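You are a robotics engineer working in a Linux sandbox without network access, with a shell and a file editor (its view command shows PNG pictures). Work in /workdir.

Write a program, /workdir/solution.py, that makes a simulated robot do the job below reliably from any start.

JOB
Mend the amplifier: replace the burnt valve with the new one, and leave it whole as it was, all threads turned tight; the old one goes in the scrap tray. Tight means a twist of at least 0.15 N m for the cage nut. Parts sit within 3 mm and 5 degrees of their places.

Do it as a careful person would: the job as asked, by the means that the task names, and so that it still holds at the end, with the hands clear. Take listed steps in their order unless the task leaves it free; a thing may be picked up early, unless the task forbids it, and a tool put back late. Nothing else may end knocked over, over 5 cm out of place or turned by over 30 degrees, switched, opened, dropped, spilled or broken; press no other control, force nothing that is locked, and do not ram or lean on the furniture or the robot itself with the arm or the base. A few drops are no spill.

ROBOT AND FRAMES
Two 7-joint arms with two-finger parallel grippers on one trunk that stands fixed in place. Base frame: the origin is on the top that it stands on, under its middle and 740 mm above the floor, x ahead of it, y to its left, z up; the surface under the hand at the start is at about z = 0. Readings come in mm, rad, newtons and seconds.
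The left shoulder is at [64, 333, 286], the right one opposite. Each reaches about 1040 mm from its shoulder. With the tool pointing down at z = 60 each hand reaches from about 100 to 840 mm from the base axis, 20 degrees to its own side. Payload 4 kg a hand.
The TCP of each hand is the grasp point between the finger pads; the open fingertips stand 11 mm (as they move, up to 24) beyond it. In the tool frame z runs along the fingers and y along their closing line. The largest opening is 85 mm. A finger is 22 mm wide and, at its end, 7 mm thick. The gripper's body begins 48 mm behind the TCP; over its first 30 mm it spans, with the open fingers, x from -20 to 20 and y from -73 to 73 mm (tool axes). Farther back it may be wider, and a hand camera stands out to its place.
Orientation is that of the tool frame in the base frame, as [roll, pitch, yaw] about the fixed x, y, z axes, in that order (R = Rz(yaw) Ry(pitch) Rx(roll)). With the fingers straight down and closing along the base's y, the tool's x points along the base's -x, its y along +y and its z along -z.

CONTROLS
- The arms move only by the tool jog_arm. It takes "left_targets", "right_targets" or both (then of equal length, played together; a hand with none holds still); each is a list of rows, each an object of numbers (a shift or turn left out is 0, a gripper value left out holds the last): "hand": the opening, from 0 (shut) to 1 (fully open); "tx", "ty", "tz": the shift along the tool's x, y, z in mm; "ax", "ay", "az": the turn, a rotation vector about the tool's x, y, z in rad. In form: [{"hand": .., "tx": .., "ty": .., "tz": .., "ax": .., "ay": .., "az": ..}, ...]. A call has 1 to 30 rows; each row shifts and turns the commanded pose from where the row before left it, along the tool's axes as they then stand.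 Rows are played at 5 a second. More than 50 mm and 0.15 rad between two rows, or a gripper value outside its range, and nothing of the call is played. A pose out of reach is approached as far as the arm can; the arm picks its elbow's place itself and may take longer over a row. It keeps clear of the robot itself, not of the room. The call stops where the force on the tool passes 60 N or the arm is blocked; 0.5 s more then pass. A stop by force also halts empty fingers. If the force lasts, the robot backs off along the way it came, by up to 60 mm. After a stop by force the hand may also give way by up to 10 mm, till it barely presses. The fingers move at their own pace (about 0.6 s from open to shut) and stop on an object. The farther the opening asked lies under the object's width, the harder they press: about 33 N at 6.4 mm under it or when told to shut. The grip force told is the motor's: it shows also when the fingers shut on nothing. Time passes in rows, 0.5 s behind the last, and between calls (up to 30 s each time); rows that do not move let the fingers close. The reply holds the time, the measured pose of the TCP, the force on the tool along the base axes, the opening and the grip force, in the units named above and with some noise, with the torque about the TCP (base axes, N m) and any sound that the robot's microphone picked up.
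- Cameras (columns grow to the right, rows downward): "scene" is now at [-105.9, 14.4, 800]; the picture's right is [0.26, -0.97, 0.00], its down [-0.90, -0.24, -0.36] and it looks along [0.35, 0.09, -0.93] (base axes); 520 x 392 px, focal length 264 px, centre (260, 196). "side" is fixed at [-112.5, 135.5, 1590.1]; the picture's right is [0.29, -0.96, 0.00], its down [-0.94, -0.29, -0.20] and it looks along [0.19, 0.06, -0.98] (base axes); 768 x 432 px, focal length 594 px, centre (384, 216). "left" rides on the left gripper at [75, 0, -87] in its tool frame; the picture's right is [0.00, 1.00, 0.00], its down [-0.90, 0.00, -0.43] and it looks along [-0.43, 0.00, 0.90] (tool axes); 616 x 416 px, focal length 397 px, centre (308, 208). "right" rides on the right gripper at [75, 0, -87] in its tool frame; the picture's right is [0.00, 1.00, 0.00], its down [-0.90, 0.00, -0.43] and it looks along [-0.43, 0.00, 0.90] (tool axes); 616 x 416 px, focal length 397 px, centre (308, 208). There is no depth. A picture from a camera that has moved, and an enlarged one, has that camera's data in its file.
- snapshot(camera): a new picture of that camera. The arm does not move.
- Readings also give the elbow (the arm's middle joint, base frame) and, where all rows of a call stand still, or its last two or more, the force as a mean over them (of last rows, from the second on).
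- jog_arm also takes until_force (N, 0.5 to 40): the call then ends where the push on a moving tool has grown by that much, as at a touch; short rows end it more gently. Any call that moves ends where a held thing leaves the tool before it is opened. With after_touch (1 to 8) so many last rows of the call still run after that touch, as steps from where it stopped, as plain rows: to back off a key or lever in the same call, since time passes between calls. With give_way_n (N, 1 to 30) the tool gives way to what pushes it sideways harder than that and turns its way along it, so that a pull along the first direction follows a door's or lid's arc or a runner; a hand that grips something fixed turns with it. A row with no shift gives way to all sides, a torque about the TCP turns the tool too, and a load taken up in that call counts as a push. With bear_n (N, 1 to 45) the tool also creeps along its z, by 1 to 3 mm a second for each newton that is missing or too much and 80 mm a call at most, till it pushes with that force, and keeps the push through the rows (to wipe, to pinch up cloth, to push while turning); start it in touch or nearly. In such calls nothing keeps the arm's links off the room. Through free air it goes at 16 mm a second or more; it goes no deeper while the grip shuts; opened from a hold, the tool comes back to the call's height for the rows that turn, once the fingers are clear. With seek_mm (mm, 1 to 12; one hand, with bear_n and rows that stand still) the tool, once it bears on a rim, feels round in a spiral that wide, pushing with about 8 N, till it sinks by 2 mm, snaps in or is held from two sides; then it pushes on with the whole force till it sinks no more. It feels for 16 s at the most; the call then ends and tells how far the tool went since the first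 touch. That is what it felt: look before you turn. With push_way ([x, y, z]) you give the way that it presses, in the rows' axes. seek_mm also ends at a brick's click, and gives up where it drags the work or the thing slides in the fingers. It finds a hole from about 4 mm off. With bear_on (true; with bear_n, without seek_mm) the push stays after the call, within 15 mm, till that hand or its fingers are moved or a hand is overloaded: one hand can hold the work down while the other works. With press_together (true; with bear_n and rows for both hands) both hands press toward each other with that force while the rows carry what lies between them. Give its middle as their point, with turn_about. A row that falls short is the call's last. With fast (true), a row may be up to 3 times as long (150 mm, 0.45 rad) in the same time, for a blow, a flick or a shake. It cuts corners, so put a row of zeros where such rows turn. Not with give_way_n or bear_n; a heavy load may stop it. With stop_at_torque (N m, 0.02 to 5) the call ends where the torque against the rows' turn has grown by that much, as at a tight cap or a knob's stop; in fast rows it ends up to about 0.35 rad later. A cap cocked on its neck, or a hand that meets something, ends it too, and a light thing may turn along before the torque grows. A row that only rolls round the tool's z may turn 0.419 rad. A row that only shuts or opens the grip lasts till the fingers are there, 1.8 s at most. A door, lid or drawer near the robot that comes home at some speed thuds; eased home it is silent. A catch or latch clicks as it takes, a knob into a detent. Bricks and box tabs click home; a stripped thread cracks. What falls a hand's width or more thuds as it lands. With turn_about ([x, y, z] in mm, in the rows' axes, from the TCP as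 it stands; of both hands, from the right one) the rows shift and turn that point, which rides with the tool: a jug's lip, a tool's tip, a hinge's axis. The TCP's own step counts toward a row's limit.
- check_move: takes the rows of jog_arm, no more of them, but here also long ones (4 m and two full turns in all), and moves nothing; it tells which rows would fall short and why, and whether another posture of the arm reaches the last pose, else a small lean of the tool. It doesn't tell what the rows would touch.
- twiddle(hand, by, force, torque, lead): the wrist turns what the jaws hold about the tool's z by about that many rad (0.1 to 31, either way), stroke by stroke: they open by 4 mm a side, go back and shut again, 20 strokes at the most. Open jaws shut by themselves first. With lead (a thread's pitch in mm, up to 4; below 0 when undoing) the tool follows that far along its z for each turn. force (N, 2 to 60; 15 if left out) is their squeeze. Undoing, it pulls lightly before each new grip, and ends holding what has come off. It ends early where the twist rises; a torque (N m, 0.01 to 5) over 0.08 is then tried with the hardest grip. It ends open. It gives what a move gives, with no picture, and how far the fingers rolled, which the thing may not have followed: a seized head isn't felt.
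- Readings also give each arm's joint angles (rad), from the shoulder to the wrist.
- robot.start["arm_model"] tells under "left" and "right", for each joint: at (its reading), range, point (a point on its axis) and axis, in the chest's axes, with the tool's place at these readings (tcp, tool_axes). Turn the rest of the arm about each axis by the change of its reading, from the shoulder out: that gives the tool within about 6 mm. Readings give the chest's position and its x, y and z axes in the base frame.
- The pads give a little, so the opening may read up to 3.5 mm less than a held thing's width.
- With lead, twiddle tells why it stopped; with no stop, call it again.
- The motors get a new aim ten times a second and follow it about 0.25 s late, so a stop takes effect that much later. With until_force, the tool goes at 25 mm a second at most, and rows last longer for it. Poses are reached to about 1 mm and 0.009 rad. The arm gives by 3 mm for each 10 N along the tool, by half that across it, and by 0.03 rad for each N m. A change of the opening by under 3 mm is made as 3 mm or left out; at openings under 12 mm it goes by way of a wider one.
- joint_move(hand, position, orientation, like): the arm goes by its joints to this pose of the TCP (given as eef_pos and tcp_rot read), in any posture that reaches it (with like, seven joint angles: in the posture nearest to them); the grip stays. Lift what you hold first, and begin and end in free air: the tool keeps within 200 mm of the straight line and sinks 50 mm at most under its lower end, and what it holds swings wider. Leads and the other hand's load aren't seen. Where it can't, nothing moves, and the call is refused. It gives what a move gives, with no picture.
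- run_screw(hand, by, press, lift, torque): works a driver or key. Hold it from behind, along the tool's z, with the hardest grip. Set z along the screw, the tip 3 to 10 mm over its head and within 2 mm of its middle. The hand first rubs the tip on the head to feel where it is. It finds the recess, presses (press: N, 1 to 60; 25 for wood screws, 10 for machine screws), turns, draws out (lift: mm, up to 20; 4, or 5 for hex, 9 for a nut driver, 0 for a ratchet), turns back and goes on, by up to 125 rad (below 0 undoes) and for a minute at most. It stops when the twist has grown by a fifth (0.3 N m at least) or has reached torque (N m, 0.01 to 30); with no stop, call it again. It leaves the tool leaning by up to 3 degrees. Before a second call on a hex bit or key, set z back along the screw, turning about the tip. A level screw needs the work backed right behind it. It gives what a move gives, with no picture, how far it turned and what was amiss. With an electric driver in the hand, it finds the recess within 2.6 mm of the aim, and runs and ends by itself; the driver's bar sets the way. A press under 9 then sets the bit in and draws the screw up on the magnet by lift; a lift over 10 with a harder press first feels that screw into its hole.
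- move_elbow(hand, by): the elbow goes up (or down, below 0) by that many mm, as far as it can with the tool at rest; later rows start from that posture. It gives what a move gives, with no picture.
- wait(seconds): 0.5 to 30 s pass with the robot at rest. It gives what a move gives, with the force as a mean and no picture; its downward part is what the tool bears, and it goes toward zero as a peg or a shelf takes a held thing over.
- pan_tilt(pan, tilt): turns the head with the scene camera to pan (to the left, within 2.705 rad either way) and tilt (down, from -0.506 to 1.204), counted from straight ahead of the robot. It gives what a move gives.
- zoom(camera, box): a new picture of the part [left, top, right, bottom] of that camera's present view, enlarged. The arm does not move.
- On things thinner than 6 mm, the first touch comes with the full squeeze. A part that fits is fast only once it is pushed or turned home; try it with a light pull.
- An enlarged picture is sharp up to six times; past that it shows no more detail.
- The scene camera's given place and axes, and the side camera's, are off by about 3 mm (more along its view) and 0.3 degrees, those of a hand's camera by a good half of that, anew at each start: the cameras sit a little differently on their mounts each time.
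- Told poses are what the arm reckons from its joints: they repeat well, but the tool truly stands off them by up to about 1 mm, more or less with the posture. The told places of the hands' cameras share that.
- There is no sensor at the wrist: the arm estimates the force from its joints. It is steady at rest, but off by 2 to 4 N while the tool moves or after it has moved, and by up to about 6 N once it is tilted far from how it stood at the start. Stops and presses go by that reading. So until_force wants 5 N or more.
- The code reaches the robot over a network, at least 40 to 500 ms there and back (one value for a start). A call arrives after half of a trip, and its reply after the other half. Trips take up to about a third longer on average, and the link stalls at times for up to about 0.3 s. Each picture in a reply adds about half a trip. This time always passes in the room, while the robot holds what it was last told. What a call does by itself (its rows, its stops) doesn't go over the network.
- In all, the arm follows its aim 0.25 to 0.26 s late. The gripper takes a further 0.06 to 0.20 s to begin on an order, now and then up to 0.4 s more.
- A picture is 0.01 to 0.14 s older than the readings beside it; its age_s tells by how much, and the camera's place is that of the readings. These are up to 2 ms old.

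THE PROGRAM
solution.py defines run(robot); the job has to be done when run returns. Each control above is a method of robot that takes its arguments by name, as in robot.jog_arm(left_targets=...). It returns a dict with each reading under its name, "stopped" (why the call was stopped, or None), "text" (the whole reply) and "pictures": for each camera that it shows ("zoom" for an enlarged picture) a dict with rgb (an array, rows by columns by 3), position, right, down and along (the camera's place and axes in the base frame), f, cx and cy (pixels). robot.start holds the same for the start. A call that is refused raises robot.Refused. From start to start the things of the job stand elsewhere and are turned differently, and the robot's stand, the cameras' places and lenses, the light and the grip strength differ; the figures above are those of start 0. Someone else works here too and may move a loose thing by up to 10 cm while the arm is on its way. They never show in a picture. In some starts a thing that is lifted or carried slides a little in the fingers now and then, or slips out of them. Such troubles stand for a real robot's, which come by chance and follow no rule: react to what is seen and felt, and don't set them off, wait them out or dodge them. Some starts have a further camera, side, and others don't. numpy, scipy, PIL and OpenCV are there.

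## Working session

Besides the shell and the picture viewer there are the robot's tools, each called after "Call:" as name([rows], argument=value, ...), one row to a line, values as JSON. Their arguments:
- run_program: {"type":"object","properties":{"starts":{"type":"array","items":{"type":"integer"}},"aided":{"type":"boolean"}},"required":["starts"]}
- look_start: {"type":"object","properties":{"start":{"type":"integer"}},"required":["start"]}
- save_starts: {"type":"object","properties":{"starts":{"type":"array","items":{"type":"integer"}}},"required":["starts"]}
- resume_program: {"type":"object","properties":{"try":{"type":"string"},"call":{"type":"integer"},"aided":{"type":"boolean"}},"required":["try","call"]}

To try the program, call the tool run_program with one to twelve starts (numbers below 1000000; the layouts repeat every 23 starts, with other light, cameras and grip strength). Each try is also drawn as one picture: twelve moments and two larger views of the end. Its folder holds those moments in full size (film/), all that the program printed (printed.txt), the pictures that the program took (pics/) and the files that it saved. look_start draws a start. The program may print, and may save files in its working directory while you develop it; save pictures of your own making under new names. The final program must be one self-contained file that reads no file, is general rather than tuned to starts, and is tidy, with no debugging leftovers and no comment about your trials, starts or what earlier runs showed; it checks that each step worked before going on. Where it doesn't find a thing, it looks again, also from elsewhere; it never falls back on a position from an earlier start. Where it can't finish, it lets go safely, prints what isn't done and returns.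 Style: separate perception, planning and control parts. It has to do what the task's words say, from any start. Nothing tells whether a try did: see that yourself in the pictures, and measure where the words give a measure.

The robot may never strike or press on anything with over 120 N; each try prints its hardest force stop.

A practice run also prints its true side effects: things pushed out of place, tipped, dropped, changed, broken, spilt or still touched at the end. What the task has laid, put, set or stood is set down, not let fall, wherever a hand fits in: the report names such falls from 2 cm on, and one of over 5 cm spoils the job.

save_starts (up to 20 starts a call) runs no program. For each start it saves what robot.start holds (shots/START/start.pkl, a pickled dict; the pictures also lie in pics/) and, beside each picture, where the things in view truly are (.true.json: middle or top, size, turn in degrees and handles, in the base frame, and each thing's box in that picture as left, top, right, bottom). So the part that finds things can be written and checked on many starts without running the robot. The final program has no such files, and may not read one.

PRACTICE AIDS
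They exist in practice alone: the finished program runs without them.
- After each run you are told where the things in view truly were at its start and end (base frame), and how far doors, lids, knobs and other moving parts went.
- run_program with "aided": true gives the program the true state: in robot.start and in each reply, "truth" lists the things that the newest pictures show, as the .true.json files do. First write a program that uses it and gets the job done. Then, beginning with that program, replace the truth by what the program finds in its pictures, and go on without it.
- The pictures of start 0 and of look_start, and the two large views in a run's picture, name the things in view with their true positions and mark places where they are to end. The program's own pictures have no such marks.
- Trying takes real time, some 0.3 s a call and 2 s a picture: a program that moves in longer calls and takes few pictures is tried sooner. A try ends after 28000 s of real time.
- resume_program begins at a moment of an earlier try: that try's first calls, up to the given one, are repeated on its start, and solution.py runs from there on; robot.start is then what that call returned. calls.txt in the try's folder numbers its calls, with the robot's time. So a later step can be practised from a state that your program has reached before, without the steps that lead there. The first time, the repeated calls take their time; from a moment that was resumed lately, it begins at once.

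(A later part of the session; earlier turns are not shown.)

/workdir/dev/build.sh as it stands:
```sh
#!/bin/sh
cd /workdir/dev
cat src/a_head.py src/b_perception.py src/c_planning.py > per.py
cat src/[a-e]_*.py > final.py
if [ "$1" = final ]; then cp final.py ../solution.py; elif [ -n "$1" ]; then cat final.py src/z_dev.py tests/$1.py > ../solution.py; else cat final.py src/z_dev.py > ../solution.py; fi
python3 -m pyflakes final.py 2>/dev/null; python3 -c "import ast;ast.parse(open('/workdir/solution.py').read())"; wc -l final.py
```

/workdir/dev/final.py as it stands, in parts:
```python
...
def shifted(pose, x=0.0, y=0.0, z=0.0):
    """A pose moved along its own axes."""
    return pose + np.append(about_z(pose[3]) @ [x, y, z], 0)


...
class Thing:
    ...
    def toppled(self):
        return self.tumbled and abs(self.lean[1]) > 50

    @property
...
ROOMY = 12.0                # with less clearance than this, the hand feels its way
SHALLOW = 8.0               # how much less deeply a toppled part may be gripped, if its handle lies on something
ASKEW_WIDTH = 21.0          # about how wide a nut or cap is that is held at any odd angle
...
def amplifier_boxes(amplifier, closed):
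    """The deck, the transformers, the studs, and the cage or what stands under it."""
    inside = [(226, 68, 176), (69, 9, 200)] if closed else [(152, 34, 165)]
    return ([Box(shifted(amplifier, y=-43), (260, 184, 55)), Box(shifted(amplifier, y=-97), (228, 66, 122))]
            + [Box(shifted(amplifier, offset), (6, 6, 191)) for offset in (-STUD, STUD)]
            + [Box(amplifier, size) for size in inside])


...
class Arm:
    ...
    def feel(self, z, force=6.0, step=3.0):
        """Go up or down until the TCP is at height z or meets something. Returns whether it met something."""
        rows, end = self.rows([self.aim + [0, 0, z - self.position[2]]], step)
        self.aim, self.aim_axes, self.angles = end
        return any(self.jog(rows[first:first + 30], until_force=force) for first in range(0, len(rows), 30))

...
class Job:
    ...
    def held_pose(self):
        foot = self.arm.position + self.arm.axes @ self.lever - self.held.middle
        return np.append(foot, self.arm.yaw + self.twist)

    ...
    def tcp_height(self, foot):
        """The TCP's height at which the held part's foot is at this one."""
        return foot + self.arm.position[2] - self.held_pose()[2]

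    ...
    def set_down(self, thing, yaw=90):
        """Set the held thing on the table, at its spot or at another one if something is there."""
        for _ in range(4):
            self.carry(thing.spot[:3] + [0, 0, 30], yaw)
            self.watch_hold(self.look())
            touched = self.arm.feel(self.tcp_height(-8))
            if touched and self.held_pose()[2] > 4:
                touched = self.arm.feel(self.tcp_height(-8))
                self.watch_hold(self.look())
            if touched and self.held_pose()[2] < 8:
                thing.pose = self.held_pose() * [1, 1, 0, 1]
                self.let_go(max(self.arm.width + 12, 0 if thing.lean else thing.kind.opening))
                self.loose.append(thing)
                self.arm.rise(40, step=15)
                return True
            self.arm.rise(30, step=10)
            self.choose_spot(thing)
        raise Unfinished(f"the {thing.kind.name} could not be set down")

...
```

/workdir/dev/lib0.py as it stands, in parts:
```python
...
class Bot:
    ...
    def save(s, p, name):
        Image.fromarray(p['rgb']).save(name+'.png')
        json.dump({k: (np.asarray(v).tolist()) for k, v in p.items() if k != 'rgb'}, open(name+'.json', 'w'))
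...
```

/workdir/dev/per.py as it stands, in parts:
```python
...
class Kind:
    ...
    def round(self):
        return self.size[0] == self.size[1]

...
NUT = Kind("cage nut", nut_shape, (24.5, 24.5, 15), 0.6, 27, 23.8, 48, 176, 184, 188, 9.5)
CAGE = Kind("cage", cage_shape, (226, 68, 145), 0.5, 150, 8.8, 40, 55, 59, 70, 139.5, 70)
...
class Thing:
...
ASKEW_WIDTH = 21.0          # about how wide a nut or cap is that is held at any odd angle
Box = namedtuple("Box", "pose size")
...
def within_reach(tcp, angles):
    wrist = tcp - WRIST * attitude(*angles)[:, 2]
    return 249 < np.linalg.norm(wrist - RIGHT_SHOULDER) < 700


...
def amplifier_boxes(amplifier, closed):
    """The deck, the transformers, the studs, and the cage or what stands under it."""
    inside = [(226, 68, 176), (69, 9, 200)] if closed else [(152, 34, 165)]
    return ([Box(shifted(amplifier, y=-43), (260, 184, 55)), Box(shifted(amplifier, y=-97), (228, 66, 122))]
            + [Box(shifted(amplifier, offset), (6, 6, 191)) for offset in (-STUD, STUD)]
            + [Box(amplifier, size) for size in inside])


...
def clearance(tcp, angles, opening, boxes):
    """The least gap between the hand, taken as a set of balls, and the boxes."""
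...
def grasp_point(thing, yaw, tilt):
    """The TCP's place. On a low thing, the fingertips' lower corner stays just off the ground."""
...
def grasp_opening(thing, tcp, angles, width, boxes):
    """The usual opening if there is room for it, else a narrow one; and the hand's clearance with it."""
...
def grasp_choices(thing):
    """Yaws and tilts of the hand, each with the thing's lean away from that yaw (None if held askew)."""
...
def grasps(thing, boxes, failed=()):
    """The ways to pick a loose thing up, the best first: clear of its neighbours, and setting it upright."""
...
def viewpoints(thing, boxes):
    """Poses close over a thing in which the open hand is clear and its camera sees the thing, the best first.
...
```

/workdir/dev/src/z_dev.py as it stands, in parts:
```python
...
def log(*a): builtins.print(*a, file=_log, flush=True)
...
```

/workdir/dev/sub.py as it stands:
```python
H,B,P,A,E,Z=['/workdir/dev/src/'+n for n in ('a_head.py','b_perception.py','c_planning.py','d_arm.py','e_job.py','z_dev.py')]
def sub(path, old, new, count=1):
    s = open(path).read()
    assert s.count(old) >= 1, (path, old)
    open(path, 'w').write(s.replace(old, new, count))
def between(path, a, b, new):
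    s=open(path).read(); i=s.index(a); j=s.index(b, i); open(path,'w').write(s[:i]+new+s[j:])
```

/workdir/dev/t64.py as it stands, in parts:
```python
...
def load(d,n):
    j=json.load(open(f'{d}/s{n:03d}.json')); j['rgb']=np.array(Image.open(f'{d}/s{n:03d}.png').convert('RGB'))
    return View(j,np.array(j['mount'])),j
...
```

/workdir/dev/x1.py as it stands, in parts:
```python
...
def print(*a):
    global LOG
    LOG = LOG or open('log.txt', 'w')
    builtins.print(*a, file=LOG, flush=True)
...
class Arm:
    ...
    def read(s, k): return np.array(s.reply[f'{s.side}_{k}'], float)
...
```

Call:
run_program(starts=[0,1,2,3,4,5,6,7], aided=true)

```text
start 0: the program ran to its end; ended at 806 s after 348 calls; force stops 0; side effects: none; picture: runs/058_start0/film.png
truly, at the start (base frame, mm): amplifier chassis middle [186.0, 109.0, 94.0], turned -88.0 degrees; valve cage middle [143.0, 107.0, 128.0], turned -88.0 degrees; new valve middle [175.0, -76.0, 55.0], turned -180.0 degrees; cage nut middle [139.0, 203.0, 184.0], turned -88.0 degrees; cage nut middle [146.0, 11.0, 184.0], turned -88.0 degrees; scrap tray top [30.0, -151.0, 2.0], turned -95.0 degrees
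truly, at the end (base frame, mm): amplifier chassis middle [185.0, 109.0, 94.0], turned -88.0 degrees; valve clamp middle [143.0, 107.0, 154.0], turned -88.0 degrees; valve cage middle [485.0, -29.0, 73.0], turned -90.0 degrees; good valve middle [142.0, 135.0, 102.0], turned -88.0 degrees; new valve middle [175.0, -76.0, 55.0], turned -180.0 degrees; clamp cap middle [140.0, 171.0, 155.0], turned -88.0 degrees; clamp cap middle [144.0, 43.0, 155.0], turned -88.0 degrees; cage nut middle [365.0, -199.0, 8.0], turned 128.0 degrees; cage nut middle [471.0, -244.0, 8.0], turned 21.0 degrees; burnt valve middle [143.0, 79.0, 102.0], turned -88.0 degrees; scrap tray top [30.0, -151.0, 2.0], turned -95.0 degrees; valve stand middle [175.0, -106.0, 11.0], turned -90.0 degrees; amplifier leaflet middle [426.0, 497.0, 133.0], turned -105.0 degrees; scrap tray middle [30.0, -151.0, 18.0], turned -95.0 degrees
drop [301.  44. 136.] [([420.0, -2.0, 34.0], 90)] ok 1
drop [248.  66. 204.] [([361.0, 30.0, 34.0], 90)] ok 2
drop [380.  12. 136.] [([334.0, 37.0, 73.0], 0)] ok 3
drop [300.  44. 136.] [([362.0, 21.0, 73.0], 0)] ok 4

start 1: the program ran to its end; ended at 431 s after 171 calls; force stops 0; side effects: none; picture: runs/058_start1/film.png
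truly, at the start (base frame, mm): amplifier chassis middle [240.0, 167.0, 94.0], turned -93.0 degrees; valve cage middle [197.0, 170.0, 128.0], turned -93.0 degrees; new valve middle [244.0, -89.0, 55.0], turned -171.0 degrees; cage nut middle [203.0, 266.0, 184.0], turned -93.0 degrees; cage nut middle [192.0, 74.0, 184.0], turned -93.0 degrees; burnt valve middle [196.0, 142.0, 102.0], turned -93.0 degrees; scrap tray top [56.0, -156.0, 2.0], turned -108.0 degrees; valve stand middle [249.0, -118.0, 11.0], turned -81.0 degrees
truly, at the end (base frame, mm): amplifier chassis middle [240.0, 167.0, 94.0], turned -93.0 degrees; valve clamp middle [197.0, 169.0, 154.0], turned -93.0 degrees; valve cage middle [245.0, 111.0, 167.0], turned -86.0 degrees; good valve middle [199.0, 198.0, 102.0], turned -93.0 degrees; new valve middle [244.0, -89.0, 55.0], turned -171.0 degrees; clamp cap middle [201.0, 234.0, 155.0], turned -93.0 degrees; clamp cap middle [194.0, 106.0, 155.0], turned -93.0 degrees; cage nut middle [367.0, -201.0, 8.0], turned 92.0 degrees; cage nut middle [471.0, -244.0, 8.0], turned 23.0 degrees; burnt valve middle [196.0, 142.0, 102.0], turned -93.0 degrees; scrap tray top [56.0, -156.0, 2.0], turned -108.0 degrees; valve stand middle [249.0, -118.0, 11.0], turned -81.0 degrees; scrap tray middle [56.0, -156.0, 18.0], turned -108.0 degrees
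drop [317.  87. 179.] [([245.0, 111.0, 167.0], 30)] FAILED 1 the cage lies where the hand cannot get at it [([245.0, 111.0, 167.0], 30)]

start 2: the program ran to its end; ended at 398 s after 155 calls; force stops 0; side effects: none; picture: runs/058_start2/film.png
truly, at the start (base frame, mm): amplifier chassis middle [229.0, 157.0, 94.0], turned -97.0 degrees; valve cage middle [186.0, 162.0, 128.0], turned -97.0 degrees; new valve middle [313.0, -66.0, 55.0], turned 156.0 degrees; cage nut middle [197.0, 257.0, 184.0], turned -97.0 degrees; cage nut middle [175.0, 67.0, 184.0], turned -97.0 degrees; scrap tray top [137.0, -133.0, 2.0], turned -67.0 degrees; valve stand middle [301.0, -93.0, 11.0], turned -114.0 degrees
truly, at the end (base frame, mm): amplifier chassis middle [229.0, 157.0, 94.0], turned -97.0 degrees; valve clamp middle [186.0, 162.0, 154.0], turned -96.0 degrees; valve cage middle [231.0, 108.0, 168.0], turned -90.0 degrees; good valve middle [190.0, 190.0, 102.0], turned -97.0 degrees; new valve middle [313.0, -66.0, 55.0], turned 156.0 degrees; cage nut middle [329.0, -225.0, 8.0], turned 89.0 degrees; cage nut middle [475.0, -244.0, 8.0], turned 19.0 degrees; burnt valve middle [183.0, 134.0, 102.0], turned -97.0 degrees; scrap tray top [137.0, -133.0, 2.0], turned -67.0 degrees; valve stand middle [301.0, -93.0, 11.0], turned -114.0 degrees; scrap tray middle [137.0, -133.0, 18.0], turned -67.0 degrees; amplifier leaflet middle [490.0, 528.0, 133.0], turned -91.0 degrees
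drop [311.  83. 137.] [([231.0, 108.0, 168.0], 30)] FAILED 1 the cage lies where the hand cannot get at it [([231.0, 108.0, 168.0], 30)]

start 3: the program crashed; ended at 423 s after 156 calls; force stops 0; side effects: none; picture: runs/058_start3/film.png
truly, at the start (base frame, mm): amplifier chassis middle [219.0, 158.0, 94.0], turned -91.0 degrees; valve cage middle [176.0, 158.0, 128.0], turned -91.0 degrees; good valve middle [176.0, 186.0, 102.0], turned -91.0 degrees; new valve middle [317.0, -95.0, 55.0], turned -150.0 degrees; cage nut middle [177.0, 254.0, 184.0], turned -91.0 degrees; cage nut middle [174.0, 62.0, 184.0], turned -91.0 degrees; burnt valve middle [175.0, 130.0, 102.0], turned -91.0 degrees; scrap tray top [154.0, -98.0, 2.0], turned -108.0 degrees
truly, at the end (base frame, mm): amplifier chassis middle [219.0, 158.0, 94.0], turned -91.0 degrees; valve cage middle [176.0, 158.0, 128.0], turned -91.0 degrees; good valve middle [176.0, 186.0, 102.0], turned -91.0 degrees; new valve middle [317.0, -95.0, 55.0], turned -150.0 degrees; cage nut middle [258.0, 149.0, 67.0], turned 44.0 degrees; cage nut middle [471.0, -237.0, 8.0], turned 18.0 degrees; burnt valve middle [175.0, 130.0, 102.0], turned -91.0 degrees; scrap tray top [154.0, -98.0, 2.0], turned -108.0 degrees; valve stand middle [332.0, -121.0, 11.0], turned -60.0 degrees; scrap tray middle [154.0, -98.0, 18.0], turned -108.0 degrees
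Traceback (most recent call last):
  File "solution.py", line 1935, in run
    try: _run(_Robot(robot))
         ~~~~^^^^^^^^^^^^^^^
  File "solution.py", line 1960, in _test
    for part in job.parts[:3]: job.take_off(part)
                               ~~~~~~~~~~~~^^^^^^
  File "solution.py", line 1921, in g
    try: r = f(*a, **k)
             ~^^^^^^^^^
  File "solution.py", line 1651, in take_off
    self.deliver(part, self.set_down)
    ~~~~~~~~~~~~^^^^^^^^^^^^^^^^^^^^^
  File "solution.py", line 1594, in deliver
    self.fetch(thing)
    ~~~~~~~~~~^^^^^^^
  File "solution.py", line 1582, in fetch
    self.pick_up(thing)
    ~~~~~~~~~~~~^^^^^^^
  File "solution.py", line 1921, in g
    try: r = f(*a, **k)
             ~^^^^^^^^^
  File "solution.py", line 1520, in pick_up
    self.find(thing)
    ~~~~~~~~~^^^^^^^
  File "solution.py", line 1921, in g
    try: r = f(*a, **k)
             ~^^^^^^^^^
  File "solution.py", line 1396, in find
    raise Unfinished(f"the {thing.kind.name} was not found")
<run_path>.Unfinished: the cage nut was not found

start 4: the program crashed; ended at 473 s after 199 calls; force stops 0; side effects: amp cage is still touched; picture: runs/058_start4/film.png
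truly, at the start (base frame, mm): amplifier chassis middle [236.0, 142.0, 94.0], turned -86.0 degrees; valve cage middle [193.0, 139.0, 128.0], turned -86.0 degrees; good valve middle [191.0, 167.0, 102.0], turned -86.0 degrees; new valve middle [208.0, -51.0, 55.0], turned -142.0 degrees; cage nut middle [186.0, 235.0, 184.0], turned -86.0 degrees; cage nut middle [200.0, 43.0, 184.0], turned -86.0 degrees; burnt valve middle [195.0, 111.0, 102.0], turned -86.0 degrees; scrap tray top [40.0, -165.0, 2.0], turned -66.0 degrees; amplifier leaflet middle [479.0, 481.0, 133.0], turned -89.0 degrees; valve stand middle [226.0, -74.0, 11.0], turned -52.0 degrees
truly, at the end (base frame, mm): amplifier chassis middle [236.0, 142.0, 94.0], turned -86.0 degrees; valve clamp middle [193.0, 139.0, 154.0], turned -86.0 degrees; valve cage middle [479.0, -86.0, 145.0], turned 0.0 degrees; good valve middle [191.0, 167.0, 102.0], turned -86.0 degrees; new valve middle [208.0, -51.0, 55.0], turned -142.0 degrees; cage nut middle [366.0, -199.0, 8.0], turned 91.0 degrees; cage nut middle [470.0, -244.0, 8.0], turned 18.0 degrees; burnt valve middle [195.0, 111.0, 102.0], turned -86.0 degrees; scrap tray top [40.0, -165.0, 2.0], turned -66.0 degrees; valve stand middle [226.0, -74.0, 11.0], turned -52.0 degrees; amplifier leaflet middle [479.0, 481.0, 133.0], turned -89.0 degrees
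drop [388.  25. 136.] [([403.0, 55.0, 81.0], 97)] FAILED 1 the cage could not be set down [([270.0, -393.0, 145.0], 60)]
Traceback (most recent call last):
  File "solution.py", line 1935, in run
    try: _run(_Robot(robot))
         ~~~~^^^^^^^^^^^^^^^
  File "solution.py", line 1969, in _test
    job.withdraw()
    ~~~~~~~~~~~~^^
  File "solution.py", line 1921, in g
    try: r = f(*a, **k)
             ~^^^^^^^^^
  File "solution.py", line 1832, in withdraw
    self.set_down(self.held)
    ~~~~~~~~~~~~~^^^^^^^^^^^
  File "solution.py", line 1921, in g
    try: r = f(*a, **k)
             ~^^^^^^^^^
  File "solution.py", line 1565, in set_down
    raise Unfinished(f"the {thing.kind.name} could not be set down")
<run_path>.Unfinished: the cage could not be set down

start 5: the program ran to its end; ended at 792 s after 370 calls; force stops 0; side effects: none; picture: runs/058_start5/film.png
truly, at the start (base frame, mm): amplifier chassis middle [249.0, 149.0, 94.0], turned -102.0 degrees; valve cage middle [207.0, 158.0, 128.0], turned -102.0 degrees; new valve middle [260.0, -56.0, 55.0], turned -159.0 degrees; cage nut middle [227.0, 252.0, 184.0], turned -102.0 degrees; cage nut middle [187.0, 64.0, 184.0], turned -102.0 degrees; scrap tray top [72.0, -178.0, 2.0], turned -101.0 degrees; valve stand middle [270.0, -84.0, 11.0], turned -69.0 degrees; amplifier leaflet middle [500.0, 464.0, 133.0], turned -91.0 degrees
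truly, at the end (base frame, mm): amplifier chassis middle [249.0, 149.0, 94.0], turned -102.0 degrees; valve clamp middle [207.0, 158.0, 154.0], turned -102.0 degrees; valve cage middle [484.0, -29.0, 73.0], turned -90.0 degrees; good valve middle [213.0, 186.0, 102.0], turned -102.0 degrees; new valve middle [260.0, -56.0, 55.0], turned -159.0 degrees; clamp cap middle [220.0, 221.0, 155.0], turned -102.0 degrees; cage nut middle [365.0, -202.0, 8.0], turned 56.0 degrees; cage nut middle [471.0, -245.0, 8.0], turned -16.0 degrees; burnt valve middle [201.0, 131.0, 102.0], turned -102.0 degrees; scrap tray top [72.0, -178.0, 2.0], turned -101.0 degrees; valve stand middle [270.0, -84.0, 11.0], turned -69.0 degrees; scrap tray middle [72.0, -178.0, 18.0], turned -101.0 degrees
drop [415.  17. 136.] [([386.0, 54.0, 73.0], 0)] ok 1
drop [368.  48. 136.] [([392.0, 14.0, 47.0], 79)] ok 2
drop [369.  49. 135.] [([454.0, 75.0, 34.0], 90)] ok 3
drop [322.  79. 178.] [([482.0, 54.0, 34.0], 90)] ok 4

start 6: the program ran to its end; ended at 503 s after 178 calls; force stops 0; side effects: none; picture: runs/058_start6/film.png
truly, at the start (base frame, mm): amplifier chassis middle [236.0, 134.0, 94.0], turned -68.0 degrees; valve cage middle [196.0, 118.0, 128.0], turned -68.0 degrees; new valve middle [271.0, -79.0, 55.0], turned 152.0 degrees; cage nut middle [160.0, 207.0, 184.0], turned -68.0 degrees; cage nut middle [232.0, 29.0, 184.0], turned -68.0 degrees; scrap tray top [64.0, -166.0, 2.0], turned -59.0 degrees; amplifier leaflet middle [465.0, 556.0, 133.0], turned -77.0 degrees; valve stand middle [257.0, -105.0, 11.0], turned -118.0 degrees
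truly, at the end (base frame, mm): amplifier chassis middle [236.0, 134.0, 94.0], turned -68.0 degrees; valve clamp middle [196.0, 118.0, 154.0], turned -68.0 degrees; valve cage middle [576.0, 13.0, 59.0], turned -90.0 degrees; good valve middle [185.0, 144.0, 102.0], turned -68.0 degrees; new valve middle [271.0, -79.0, 55.0], turned 152.0 degrees; cage nut middle [376.0, -198.0, 8.0], turned 127.0 degrees; cage nut middle [469.0, -244.0, 8.0], turned 20.0 degrees; burnt valve middle [206.0, 92.0, 102.0], turned -68.0 degrees; scrap tray top [64.0, -166.0, 2.0], turned -59.0 degrees; valve stand middle [257.0, -105.0, 11.0], turned -118.0 degrees; scrap tray middle [64.0, -166.0, 18.0], turned -59.0 degrees; amplifier leaflet middle [465.0, 556.0, 133.0], turned -77.0 degrees
drop [420.   7. 136.] [([576.0, 13.0, 59.0], 137)] FAILED 1 the cage was not found [([576.0, 13.0, 59.0], 137)]

start 7: the program ran to its end; ended at 541 s after 180 calls; force stops 0; side effects: none; picture: runs/058_start7/film.png
truly, at the start (base frame, mm): amplifier chassis middle [181.0, 73.0, 94.0], turned -92.0 degrees; valve cage middle [138.0, 75.0, 128.0], turned -92.0 degrees; good valve middle [139.0, 103.0, 102.0], turned -92.0 degrees; new valve middle [208.0, -220.0, 55.0], turned 165.0 degrees; cage nut middle [141.0, 171.0, 184.0], turned -92.0 degrees; cage nut middle [135.0, -21.0, 184.0], turned -92.0 degrees; burnt valve middle [137.0, 47.0, 102.0], turned -92.0 degrees; scrap tray top [30.0, -180.0, 2.0], turned -93.0 degrees; amplifier leaflet middle [414.0, 362.0, 133.0], turned -93.0 degrees
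truly, at the end (base frame, mm): amplifier chassis middle [181.0, 73.0, 94.0], turned -92.0 degrees; valve clamp middle [138.0, 75.0, 154.0], turned -92.0 degrees; valve cage middle [187.0, 27.0, 168.0], turned -86.0 degrees; good valve middle [139.0, 103.0, 102.0], turned -92.0 degrees; new valve middle [208.0, -220.0, 55.0], turned 165.0 degrees; cage nut middle [360.0, -206.0, 8.0], turned 135.0 degrees; cage nut middle [471.0, -243.0, 8.0], turned 19.0 degrees; burnt valve middle [137.0, 47.0, 102.0], turned -92.0 degrees; scrap tray top [30.0, -180.0, 2.0], turned -93.0 degrees; valve stand middle [200.0, -249.0, 11.0], turned -105.0 degrees; scrap tray middle [30.0, -180.0, 18.0], turned -93.0 degrees; amplifier leaflet middle [414.0, 362.0, 133.0], turned -93.0 degrees
drop [280.  32. 137.] [([187.0, 27.0, 168.0], 30)] FAILED 1 the cage lies where the hand cannot get at it [([187.0, 27.0, 168.0], 30)]
```

```bash
cd /workdir/runs && for s in 1 2 7; do echo == $s; sed -n '/TEST drop/,$p' 058_start$s/log.txt | grep "^REC\|RAISE\|RET ident\|RET sight\|TEST" | cut -c1-200 | head -8; done; echo == 4; sed -n '/TEST drop/,$p' 058_start4/log.txt | grep "^REC\|RAISE\|RET ident\|RET reach\|TEST\|HELD\|RET take" | cut -c1-200 | head -14; echo == 3;  sed -n '/CALL note_drop/,$p' 058_start3/log.txt | grep "^REC\|RAISE\|RET ident\|RET sight\|note_drop\|snapshot" | cut -c1-170 | head -40
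```

```text
== 1
TEST drop at [269.4 120.2 204.4  89.4] outward 1
RET sightings (([272.   13.   -0.   55.3] s=0.50, 0)) 
RET identify False 
REC pic27 cage -> [189.6  98.8  66.6 -76.3] s=0.70 m=39 lean=(-1.894090453888182, 50.9048578288462) truth-fit=[55.4 12.2  9.4] tilt 30
RET sightings () 
REC pic28 cage -> [212.8 103.9  85.4 -86.6] s=0.85 m=62 lean=(5.721979015994111, 29.068032903675796) truth-fit=[32.2  7.1 -9.4] tilt 30
RET sightings (([212.8 103.9  85.4 -86.6] s=0.85, (5.72, 29.07))) 
REC pic29 cage -> [212.5 103.   85.7 -86.6] s=0.89 m=83 lean=(6.462580034757126, 29.47455932412607) truth-fit=[32.5  8.  -9.7] tilt 30
== 2
TEST drop at [261.3 115.1 205.4  89.8] outward 1
RET sightings () 
RET sightings (([234.3  84.2  -0.    8.3] s=0.53, 0)) 
RET identify False 
REC pic25 cage -> [198.1 101.7  81.4 -90.1] s=0.87 m=66 lean=(4.489462235461165, 28.631970310728725) truth-fit=[32.9  6.3 -5.4] tilt 30
RET sightings (([198.1 101.7  81.4 -90.1] s=0.87, (4.49, 28.63))) 
REC pic26 cage -> [198.3 101.1  83.3 -90.2] s=0.87 m=79 lean=(5.63949178439724, 29.156904779600644) truth-fit=[32.7  6.9 -7.3] tilt 30
RET identify True 
== 7
TEST drop at [223.8  48.3 205.8  89.6] outward 1
RET sightings (([ 212.5 -118.8    0.    75.3] s=0.57, 0)) 
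RET identify False 
RET sightings (([170.7 -91.    0.   33.1] s=0.57, 0)) 
RET identify False 
REC pic31 cage -> [153.9  18.5  86.2 -86.1] s=0.91 m=93 lean=(6.23421851279396, 29.934483281777585) truth-fit=[33.1  8.5 -9.2] tilt 30
RET sightings (([153.9  18.5  86.2 -86.1] s=0.91, (6.23, 29.93))) 
REC pic32 cage -> [154.7  18.6  86.  -86. ] s=0.89 m=82 lean=(6.010921347964825, 29.880096955354674) truth-fit=[32.3  8.4 -9. ] tilt 30
== 4
TEST drop at [339.3  53.3 140.7  90.2] outward 1
REC pic23 cage -> [470.9  55.5 -65.5 -89.1] s=0.82 m=57 lean=(-0.3762474014655986, -96.5642411013009) truth-fit=[-67.9  -0.5 102.5] tilt 97
REC pic24 cage -> [470.2  49.  -83.1 -89.2] s=0.85 m=76 lean=(0.49191792131222023, -90.83539498885828) truth-fit=[-67.2   6.  120.1] tilt 97
RET identify True 
RET reach_for Grasp[ 0.8  0.  70.  85.  57.8  0.   0.   3.3] 
RET take_hold True held=[470.2  49.  -83.1 -89.2] lever=[-1.4  5.6  7.9]
HELD cage d=[-0.   0.   3.4  0. ] -> [485.1 -29.7  34.5 -90.1] s=0.15 truth-fit=[-61.1   5.7  54.5] tilt 60
HELD cage d=[-0.1 -0.   4.   0. ] -> [ 331.  -399.7   35.1  -90. ] s=0.15 truth-fit=[-61.    5.7  53.9] tilt 60
HELD cage d=[-0.1  0.   4.  -0. ] -> [485.1 -24.3  34.2 -90. ] s=0.15 truth-fit=[-61.1   5.3  53.8] tilt 60
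HELD cage d=[-0.  -0.   3.7  0. ] -> [ 330.8 -399.8   34.9  -90. ] s=0.15 truth-fit=[-60.8   5.8  53.1] tilt 60
RAISE set_down Unfinished the cage could not be set down
RAISE set_right Unfinished the cage could not be set down
RAISE pick_up Unfinished the cage could not be set down
TEST failed
== 3
CALL note_drop (<cage nut [176.2 254.6 182.8  88.9] lean=0>)
  #107 snapshot {'camera': 'right'} pic 14
REC pic14 cage nut -> [257.3 147.6  55.  132.7] s=0.75 m=42 lean=90 truth-fit=[ 0.7  1.4 -5. ] tilt 90
RET identify True 
RET identify False 
  #110 snapshot {'camera': 'right'} pic 15
REC pic15 cage nut -> [ 334.8 -189.7    0.     0. ] s=0.70 m=29 lean=0 truth-fit=[136.2 -47.3  -0. ] tilt 0
REC pic15 cage nut -> [200.5  72.6 176.   -0. ] s=0.26 m=-34 lean=0 truth-fit=[  57.5   76.4 -126. ] tilt 90
REC pic15 cage nut -> [ 320.1 -117.3   22.    -0. ] s=0.61 m=25 lean=180 truth-fit=[ 150.9 -119.7  -22. ] tilt 0
REC pic15 cage nut -> [272.8 187.4 122.  210.7] s=0.50 m=1 lean=90 truth-fit=[-14.8 -38.4 -72. ] tilt 90
REC pic15 cage nut -> [179.8 182.2 176.    0. ] s=0.31 m=-26 lean=0 truth-fit=[  78.2  -33.2 -126. ] tilt 90
REC pic15 cage nut -> [257.6 164.1 122.  174.7] s=0.48 m=-4 lean=90 truth-fit=[  0.4 -15.1 -72. ] tilt 90
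REC pic15 cage nut -> [178.2 178.9 176.   -0. ] s=0.31 m=-27 lean=0 truth-fit=[  79.8  -29.9 -126. ] tilt 90
REC pic15 cage nut -> [272.6 156.9 122.    0.8] s=0.54 m=8 lean=90 truth-fit=[-14.6  -7.9 -72. ] tilt 90
REC pic15 cage nut -> [178.6 132.6 176.    0. ] s=0.27 m=-32 lean=0 truth-fit=[  79.4   16.4 -126. ] tilt 90
REC pic16 cage nut -> [ 328.5 -180.5    0.    -0. ] s=0.42 m=-11 lean=0 truth-fit=[142.5 -56.5  -0. ] tilt 0
REC pic17 cage nut -> [ 324.6 -120.8   22.     0. ] s=0.39 m=-16 lean=0 truth-fit=[ 146.4 -116.2  -22. ] tilt 0
REC pic18 cage nut -> [272.5 156.4 122.  194.3] s=0.51 m=2 lean=90 truth-fit=[-14.5  -7.4 -72. ] tilt 90
REC pic19 cage nut -> [270.3 187.1 122.   -0. ] s=0.39 m=-15 lean=0 truth-fit=[-12.3 -38.1 -72. ] tilt 90
RET sightings () 
  #117 snapshot {'camera': 'right'} pic 20
REC pic20 cage nut -> [ 317.1 -116.2   22.    -0. ] s=0.64 m=20 lean=0 truth-fit=[ 153.9 -120.8  -22. ] tilt 0
REC pic20 cage nut -> [253.8 244.3 122.    0. ] s=0.44 m=-8 lean=0 truth-fit=[  4.2 -95.3 -72. ] tilt 90
REC pic20 cage nut -> [146.9 158.  176.   -0. ] s=0.24 m=-57 lean=180 truth-fit=[ 111.1   -9.  -126. ] tilt 90
REC pic20 cage nut -> [296.5 241.2 122.    0. ] s=0.34 m=-22 lean=0 truth-fit=[-38.5 -92.2 -72. ] tilt 90
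REC pic20 cage nut -> [166.6 169.3 176.    0. ] s=0.31 m=-26 lean=0 truth-fit=[  91.4  -20.3 -126. ] tilt 90
REC pic20 cage nut -> [166.2 134.6 176.   -0. ] s=0.30 m=-28 lean=0 truth-fit=[  91.8   14.4 -126. ] tilt 90
REC pic20 cage nut -> [302.  233.9 122.    0. ] s=0.36 m=-20 lean=0 truth-fit=[-44.  -84.9 -72. ] tilt 90
REC pic20 cage nut -> [285.1 174.3 122.    0. ] s=0.46 m=-8 lean=180 truth-fit=[-27.1 -25.3 -72. ] tilt 90
REC pic20 cage nut -> [253.7 244.4 122.    0. ] s=0.46 m=-6 lean=0 truth-fit=[  4.3 -95.4 -72. ] tilt 90
REC pic20 cage nut -> [276.5 208.2 122.   80.7] s=0.55 m=11 lean=90 truth-fit=[-18.5 -59.2 -72. ] tilt 90
REC pic21 cage nut -> [ 310.9 -106.8   22.     0. ] s=0.40 m=-14 lean=0 truth-fit=[ 160.1 -130.2  -22. ] tilt 0
REC pic22 cage nut -> [280.3 207.2 122.   73.1] s=0.41 m=-18 lean=90 truth-fit=[-22.3 -58.2 -72. ] tilt 90
RET sightings () 
  #122 snapshot {'camera': 'right'} pic 23
REC pic23 cage nut -> [501.6 143.5  -0.   -0. ] s=0.63 m=28 lean=180 truth-fit=[-243.6    5.5   50. ] tilt 90
REC pic23 cage nut -> [438.9 185.3  -0.   -0. ] s=0.68 m=25 lean=0 truth-fit=[-180.9  -36.3   50. ] tilt 90
REC pic24 cage nut -> [437.3 184.8   0.    0. ] s=0.42 m=-11 lean=0 truth-fit=[-179.3  -35.8   50. ] tilt 90
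REC pic25 cage nut -> [500.  141.8   0.    0. ] s=0.40 m=-14 lean=0 truth-fit=[-242.     7.2   50. ] tilt 90
REC pic26 cage nut -> [449.  250.8  -0.   -0. ] s=0.35 m=-21 lean=0 truth-fit=[-191.  -101.8   50. ] tilt 90
```

```bash
cd /workdir/dev && cat t64.py | head -20 && cat > t73.py <<'EOF'
import re,cv2,numpy as np
from PIL import Image
tiles=[]
for s,key,ks in ((1,'TEST drop',(0,1,2)),(4,'TEST drop',(0,1,2)),(3,'CALL note_drop',(0,1,2))):
    d=f'/workdir/runs/058_start{s}'; t=open(d+'/log.txt').read(); t=t[t.index(key):]
    n=re.findall(r"snapshot \{'camera': 'right'\} pic (\d+)",t)
    for k in ks:
        im=cv2.resize(np.array(Image.open(f'{d}/s{int(n[k]):03d}.png')),(462,312)).copy(); cv2.putText(im,f'{s}:{n[k]}',(5,20),0,0.7,(255,255,0),2); tiles.append(im)
Image.fromarray(np.vstack([np.hstack(tiles[i:i+3]) for i in range(0,len(tiles),3)])).save('f058.png')
EOF
python3 t73.py
```

```text
import json, re, sys, numpy as np, cv2
from PIL import Image
from per import *
def load(d,n):
    j=json.load(open(f'{d}/s{n:03d}.json')); j['rgb']=np.array(Image.open(f'{d}/s{n:03d}.png').convert('RGB'))
    return View(j,np.array(j['mount'])),j
if __name__=='__main__':
    tiles=[]
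    for s,ns in ((88,(23,28)),(90,(33,38)),(91,(23,None))):
        d=f'/workdir/runs/053_start{s}'
        recs=[(int(m[1]),np.array(m[2].split(),float),float(m[3]),int(m[4])) for m in re.finditer(r'REC pic(\d+) cage nut -> \[(.*?)\] s=(\S+) m=\S+ lean=(\d+)',open(d+'/log.txt').read())]
        for n in ns:
            n=n or recs[-1][0]
            v,j=load(d,n); im=j['rgb'].copy()
            for k,p,sup,lean in recs:
                if k==n and sup>=0.6:
                    px,_=trace(v,visible_edges(v,POSTURES[NUT][lean],p),p)
                    for q in px: cv2.circle(im,(int(q[0]),int(q[1])),0,(255,0,255),-1)
                    cv2.putText(im,f'z{p[2]:.0f} {sup}',tuple(int(x) for x in px.max(0)),0,0.45,(255,255,0),1)
            cv2.putText(im,f'{s} pic{n}',(4,14),0,0.5,(255,0,0),1); tiles.append(cv2.resize(im,(616,416)))
```

View /workdir/dev/f058.png

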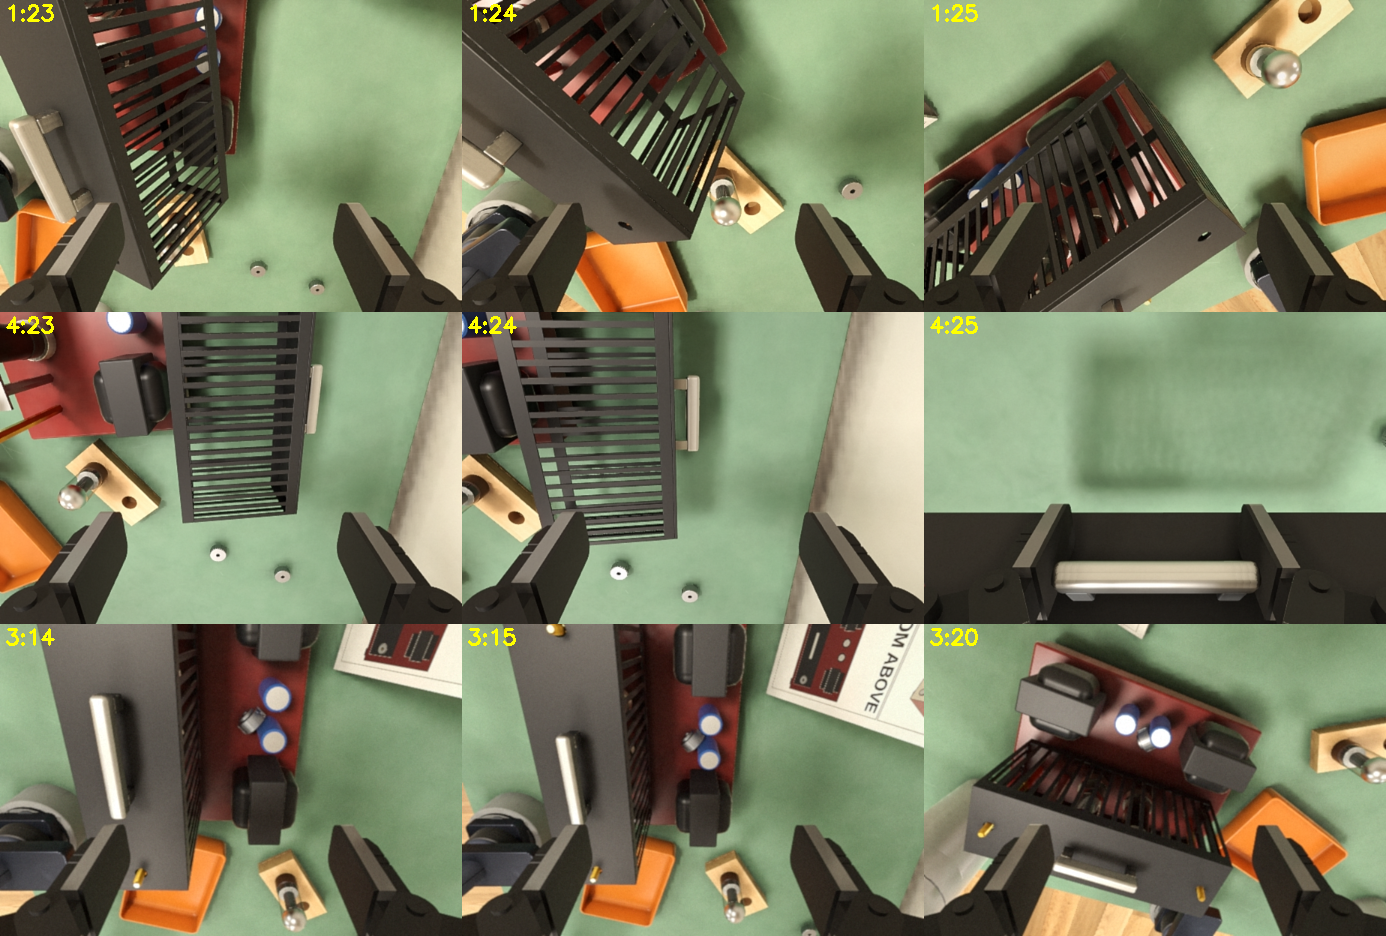

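```bash
cd /workdir/runs && for d in 0[2-5]*; do [ -f $d/log.txt ] && awk -v d=$d '/CALL set_right \(<cage \[/{f=1; match($0,/lean=\([^)]*\)/); l=substr($0,RSTART,RLENGTH)} / g=/{match($0,/ g=[0-9.]+/); g=substr($0,RSTART,RLENGTH)} /^RET take_hold True/{lv=$0; sub(/.*lever=/,"",lv)} f&&/^HELD cage|FIT locate_height.*cage_shape/{print d, l, g, "lever", lv, "tilt", $NF; f=0}' $d/log.txt; done | sed -E 's/([0-9]\.[0-9])[0-9]+/\1/g'; cd ../dev; cat > t74.py <<'EOF'
from t64 import *
np.set_printoptions(precision=1,suppress=True,linewidth=200)
for s,p,l in ((1,[212.5,103.,85.7,-86.6],(6.5,29.5)),(2,[198.3,101.1,83.3,-90.2],(5.6,29.2)),(7,[154.7,18.6,86.,-86.],(6,29.9))):
    v,j=load(f'/workdir/runs/058_start{s}',20); amp=np.array(j['amp'])
    boxes=[Box(np.zeros(4),(110,110,800))]+amplifier_boxes(amp,False)
    t=Thing(CAGE,np.array(p),l)
    for yaw,tilt,le in grasp_choices(t):
        tcp=grasp_point(t,yaw,tilt); print(s,round(yaw),round(tilt),round(le),tcp,np.array([clearance(tcp,(yaw,tilt),85,[b]) for b in boxes]),within_reach(tcp,(yaw,tilt)))
v,j=load('/workdir/runs/058_start3',14); amp=np.array(j['amp'])
t=Thing(NUT,np.array([257.3,147.6,55.,132.7]),90)
boxes=[Box(np.zeros(4),(110,110,800))]+amplifier_boxes(amp,True)
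print(len(viewpoints(t,boxes)),[np.round(g,1) for g in grasps(t,boxes)[:4]])
EOF
python3 t74.py
```

```text
043_start0 lean=(np.float64(0.6)  g=32.4 lever [ 0.  -0.3  4.4] tilt 86
043_start2 lean=(np.float64(0.0)  g=43.8 lever [-0.7  0.1  4.2] tilt 78
043_start3 lean=(np.float64(6.0)  g=38.0 lever [1.1 2.6 8.9] tilt 13
043_start4 lean=(np.float64(-0.4)  g=37.8 lever [-0.2 -0.6  4.6] tilt 20
043_start8 lean=(np.float64(-0.3)  g=38.1 lever [ 0.1  0.3 10.2] tilt 0
045_start0 lean=(np.float64(-0.0)  g=20.8 lever [-0.3  0.2  4.3] tilt 2
045_start10 lean=(np.float64(0.2)  g=20.6 lever [-0.5  0.3  4.6] tilt 8
045_start13 lean=(np.float64(-0.1)  g=19.9 lever [ 0.1 -0.1  4.5] tilt 8
057_start237 lean=(-0.3, 79.6)  g=22.5 lever [-1.6  3.2 13.5] tilt 19
058_start0 lean=(0.1, -90.0)  g=20.0 lever [ 0.4 -0.2  5.1] tilt 0
058_start0 lean=(0.3, -89.7)  g=20.3 lever [ 0.6 -0.7  5.4] tilt 4
058_start4 lean=(0.4, -90.8)  g=19.2 lever [-1.4  5.6  7.9] tilt 60
058_start5 lean=(0.1, 76.9)  g=21.3 lever [ 0.5 -0.   7.8] tilt 3
058_start5 lean=(-0.0, 89.9)  g=21.4 lever [0.1 0.4 4.4] tilt 4
058_start5 lean=(0.1, 89.7)  g=19.3 lever [0.4 0.  4.9] tilt 6
1 3 30 30 [210.3 102.9 229.1] [-11.1 149.6  90.4  26.9 107.9  39.6] True
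1 -177 -30 -30 [210.3 102.9 229.1] [-11.1 149.6  90.4  26.9 107.9  39.6] True
2 0 29 29 [196.1 101.1 226.7] [ -3.4 147.2  88.4  23.4 101.1  37.2] True
2 -180 -29 -29 [196.1 101.1 226.7] [ -3.4 147.2  88.4  23.4 101.1  37.2] True
7 4 30 30 [152.5  18.4 229.4] [-50.  149.9  91.   24.4  98.3  39.9] True
7 -176 -30 -30 [152.5  18.4 229.4] [-50.  149.9  91.   24.4  98.3  39.9] True
0 []
```

```bash
cd /workdir/dev && cat > e17.py <<'EOF'
from sub import *
sub(H,'''        return self.tumbled and abs(self.lean[1]) > 50
''','''        """Whether it is the cage, leaning or lying on its long side."""
        return self.kind is CAGE and self.tumbled and abs(self.lean[1]) > max(20, abs(self.lean[0]))
''')
sub(P,'''    """The deck, the transformers, the studs, and the cage or what stands under it."""
    inside = [(226, 68, 176), (69, 9, 200)] if closed else [(152, 34, 165)]
    return ([Box(shifted(amplifier, y=-43), (260, 184, 55)), Box(shifted(amplifier, y=-97), (228, 66, 122))]
''','''    """The deck, the capacitors, the transformers, the studs, and the cage or what stands under it."""
    inside = [(226, 68, 176), (69, 9, 200)] if closed else [(152, 34, 165)]
    return ([Box(shifted(amplifier, y=-43), (260, 184, 55)), Box(shifted(amplifier, y=-101), (55, 19, 105))]
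            + [Box(shifted(amplifier, offset, -97), (68, 66, 122)) for offset in (-80, 80)]
''')
sub(P,'how much less deeply a toppled part may be gripped, if its handle lies on something','how much less deeply the toppled cage may be gripped, if its handle lies on something')
sub(E,'''            touched = self.arm.feel(self.tcp_height(-8))
            if touched and self.held_pose()[2] > 4:
                touched = self.arm.feel(self.tcp_height(-8))
''','''            lowest = min(self.tcp_height(-8), 40)       # a part that hangs askew touches late
            touched = self.arm.feel(lowest)
            if touched and self.held_pose()[2] > 4:
                touched = self.arm.feel(lowest)
''')
EOF
python3 e17.py && ./build.sh cagedrop && awk 'length>120' final.py; python3 t74.py | cut -c1-400
```

```text
1855 final.py
1 -177 0 0 [212.5 103.  229.7] [ 67.  150.7 122.7  89.9 114.   22.9 108.5  40.7] True
1 -177 -12 -12 [211.6 102.9 229.6] [ 47.2 149.8 122.4  90.4 113.9  24.  108.3  39.8] True
1 -177 12 12 [213.4 103.1 229.6] [ 88.6 149.8 123.7  90.2 114.7  22.8 108.1  39.8] True
1 3 0 0 [212.5 103.  229.7] [107.2 150.7 122.7  89.9 114.   22.9 108.5  40.7] True
1 3 -12 -12 [213.4 103.1 229.6] [128.3 149.8 123.7  90.2 114.7  22.8 108.1  39.8] True
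1 3 12 12 [211.6 102.9 229.6] [ 52.2 149.8 122.4  90.4 113.9  24.  108.3  39.8] True
2 -180 0 0 [198.3 101.1 227.3] [ 56.7 148.3 120.9  87.8 108.8  18.7 101.7  38.3] True
2 -180 -12 -12 [197.4 101.1 227.2] [ 31.7 147.4 120.6  88.3 108.8  20.  101.6  37.4] True
2 -180 12 12 [199.2 101.1 227.2] [ 76.5 147.4 121.9  88.2 109.6  18.3 101.4  37.4] True
2 0 0 0 [198.3 101.1 227.3] [ 94.4 148.3 120.9  87.8 108.8  18.7 101.7  38.3] True
2 0 -12 -12 [199.2 101.1 227.2] [114.7 147.4 121.9  88.2 109.6  18.3 101.4  37.4] True
2 0 12 12 [197.4 101.1 227.2] [ 40.6 147.4 120.6  88.3 108.8  20.  101.6  37.4] True
7 -176 0 0 [154.7  18.6 230. ] [ -2.1 151.  123.   90.5 109.   19.8  99.1  41. ] True
7 -176 -12 -12 [153.8  18.5 229.9] [-21.  150.1 122.7  91.  109.   21.   98.7  40.1] True
7 -176 12 12 [155.6  18.7 229.9] [ 21.3 150.1 124.   90.8 109.7  19.7  98.7  40.1] True
7 4 0 0 [154.7  18.6 230. ] [ 40.8 151.  123.   90.5 109.   19.8  99.1  41. ] True
7 4 -12 -12 [155.6  18.7 229.9] [ 62.8 150.1 124.   90.8 109.7  19.7  98.7  40.1] True
7 4 12 12 [153.8  18.5 229.9] [-15.5 150.1 122.7  91.  109.   21.   98.7  40.1] True
6 []
```

```bash
cd /workdir/dev && cat > t75.py <<'EOF'
from t64 import *
np.set_printoptions(precision=1,suppress=True,linewidth=200)
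v,j=load('/workdir/runs/058_start3',14); amp=np.array(j['amp'])
t=Thing(NUT,np.array([257.3,147.6,55.,132.7]),90)
boxes=[Box(np.zeros(4),(110,110,800))]+amplifier_boxes(amp,True)
R=[]
for yaw,tilt,le in grasp_choices(t):
    tcp=grasp_point(t,yaw,tilt); w=ASKEW_WIDTH if le is None else NUT.width
    op,gap=grasp_opening(t,tcp,(yaw,tilt),w,boxes)
    R.append((gap,round(yaw%360),tilt,le,op,np.array([clearance(tcp,(yaw,tilt),op,[b]) for b in boxes])))
for r in sorted(R,key=lambda r:-r[0])[:8]: print(round(r[0],1),*r[1:])
EOF
python3 t75.py
```

```text
-7.9 193 12 None 31.0 [148.3   2.4  -7.9  -4.8  -0.7  54.7  79.5  -0.1   4.4]
-7.9 13 -12 None 31.0 [188.7   2.4  -7.9  -4.8  -0.7  84.6  79.5  16.9  44.9]
-8.0 133 12 -90 33.8 [162.    2.4  -8.   -4.7  22.2  44.2  55.1   2.7  19.7]
-8.0 163 12 None 31.0 [162.8   2.4  -8.   -6.7   5.7  70.4  70.7  -0.1   5.1]
-8.0 223 12 None 31.0 [150.3   2.4  -8.    3.3   2.9  40.4  56.6   2.   20.1]
-8.0 313 -12 90 33.8 [162.    2.4  -8.   -4.7  22.2  44.2  96.    5.4  43. ]
-8.0 343 -12 None 31.0 [190.9   2.4  -8.   -6.7   5.7  70.4  99.6  17.   45.1]
-8.0 43 -12 None 31.0 [189.2   2.4  -8.    3.3   2.9  81.5  56.6   7.8  38.6]
```

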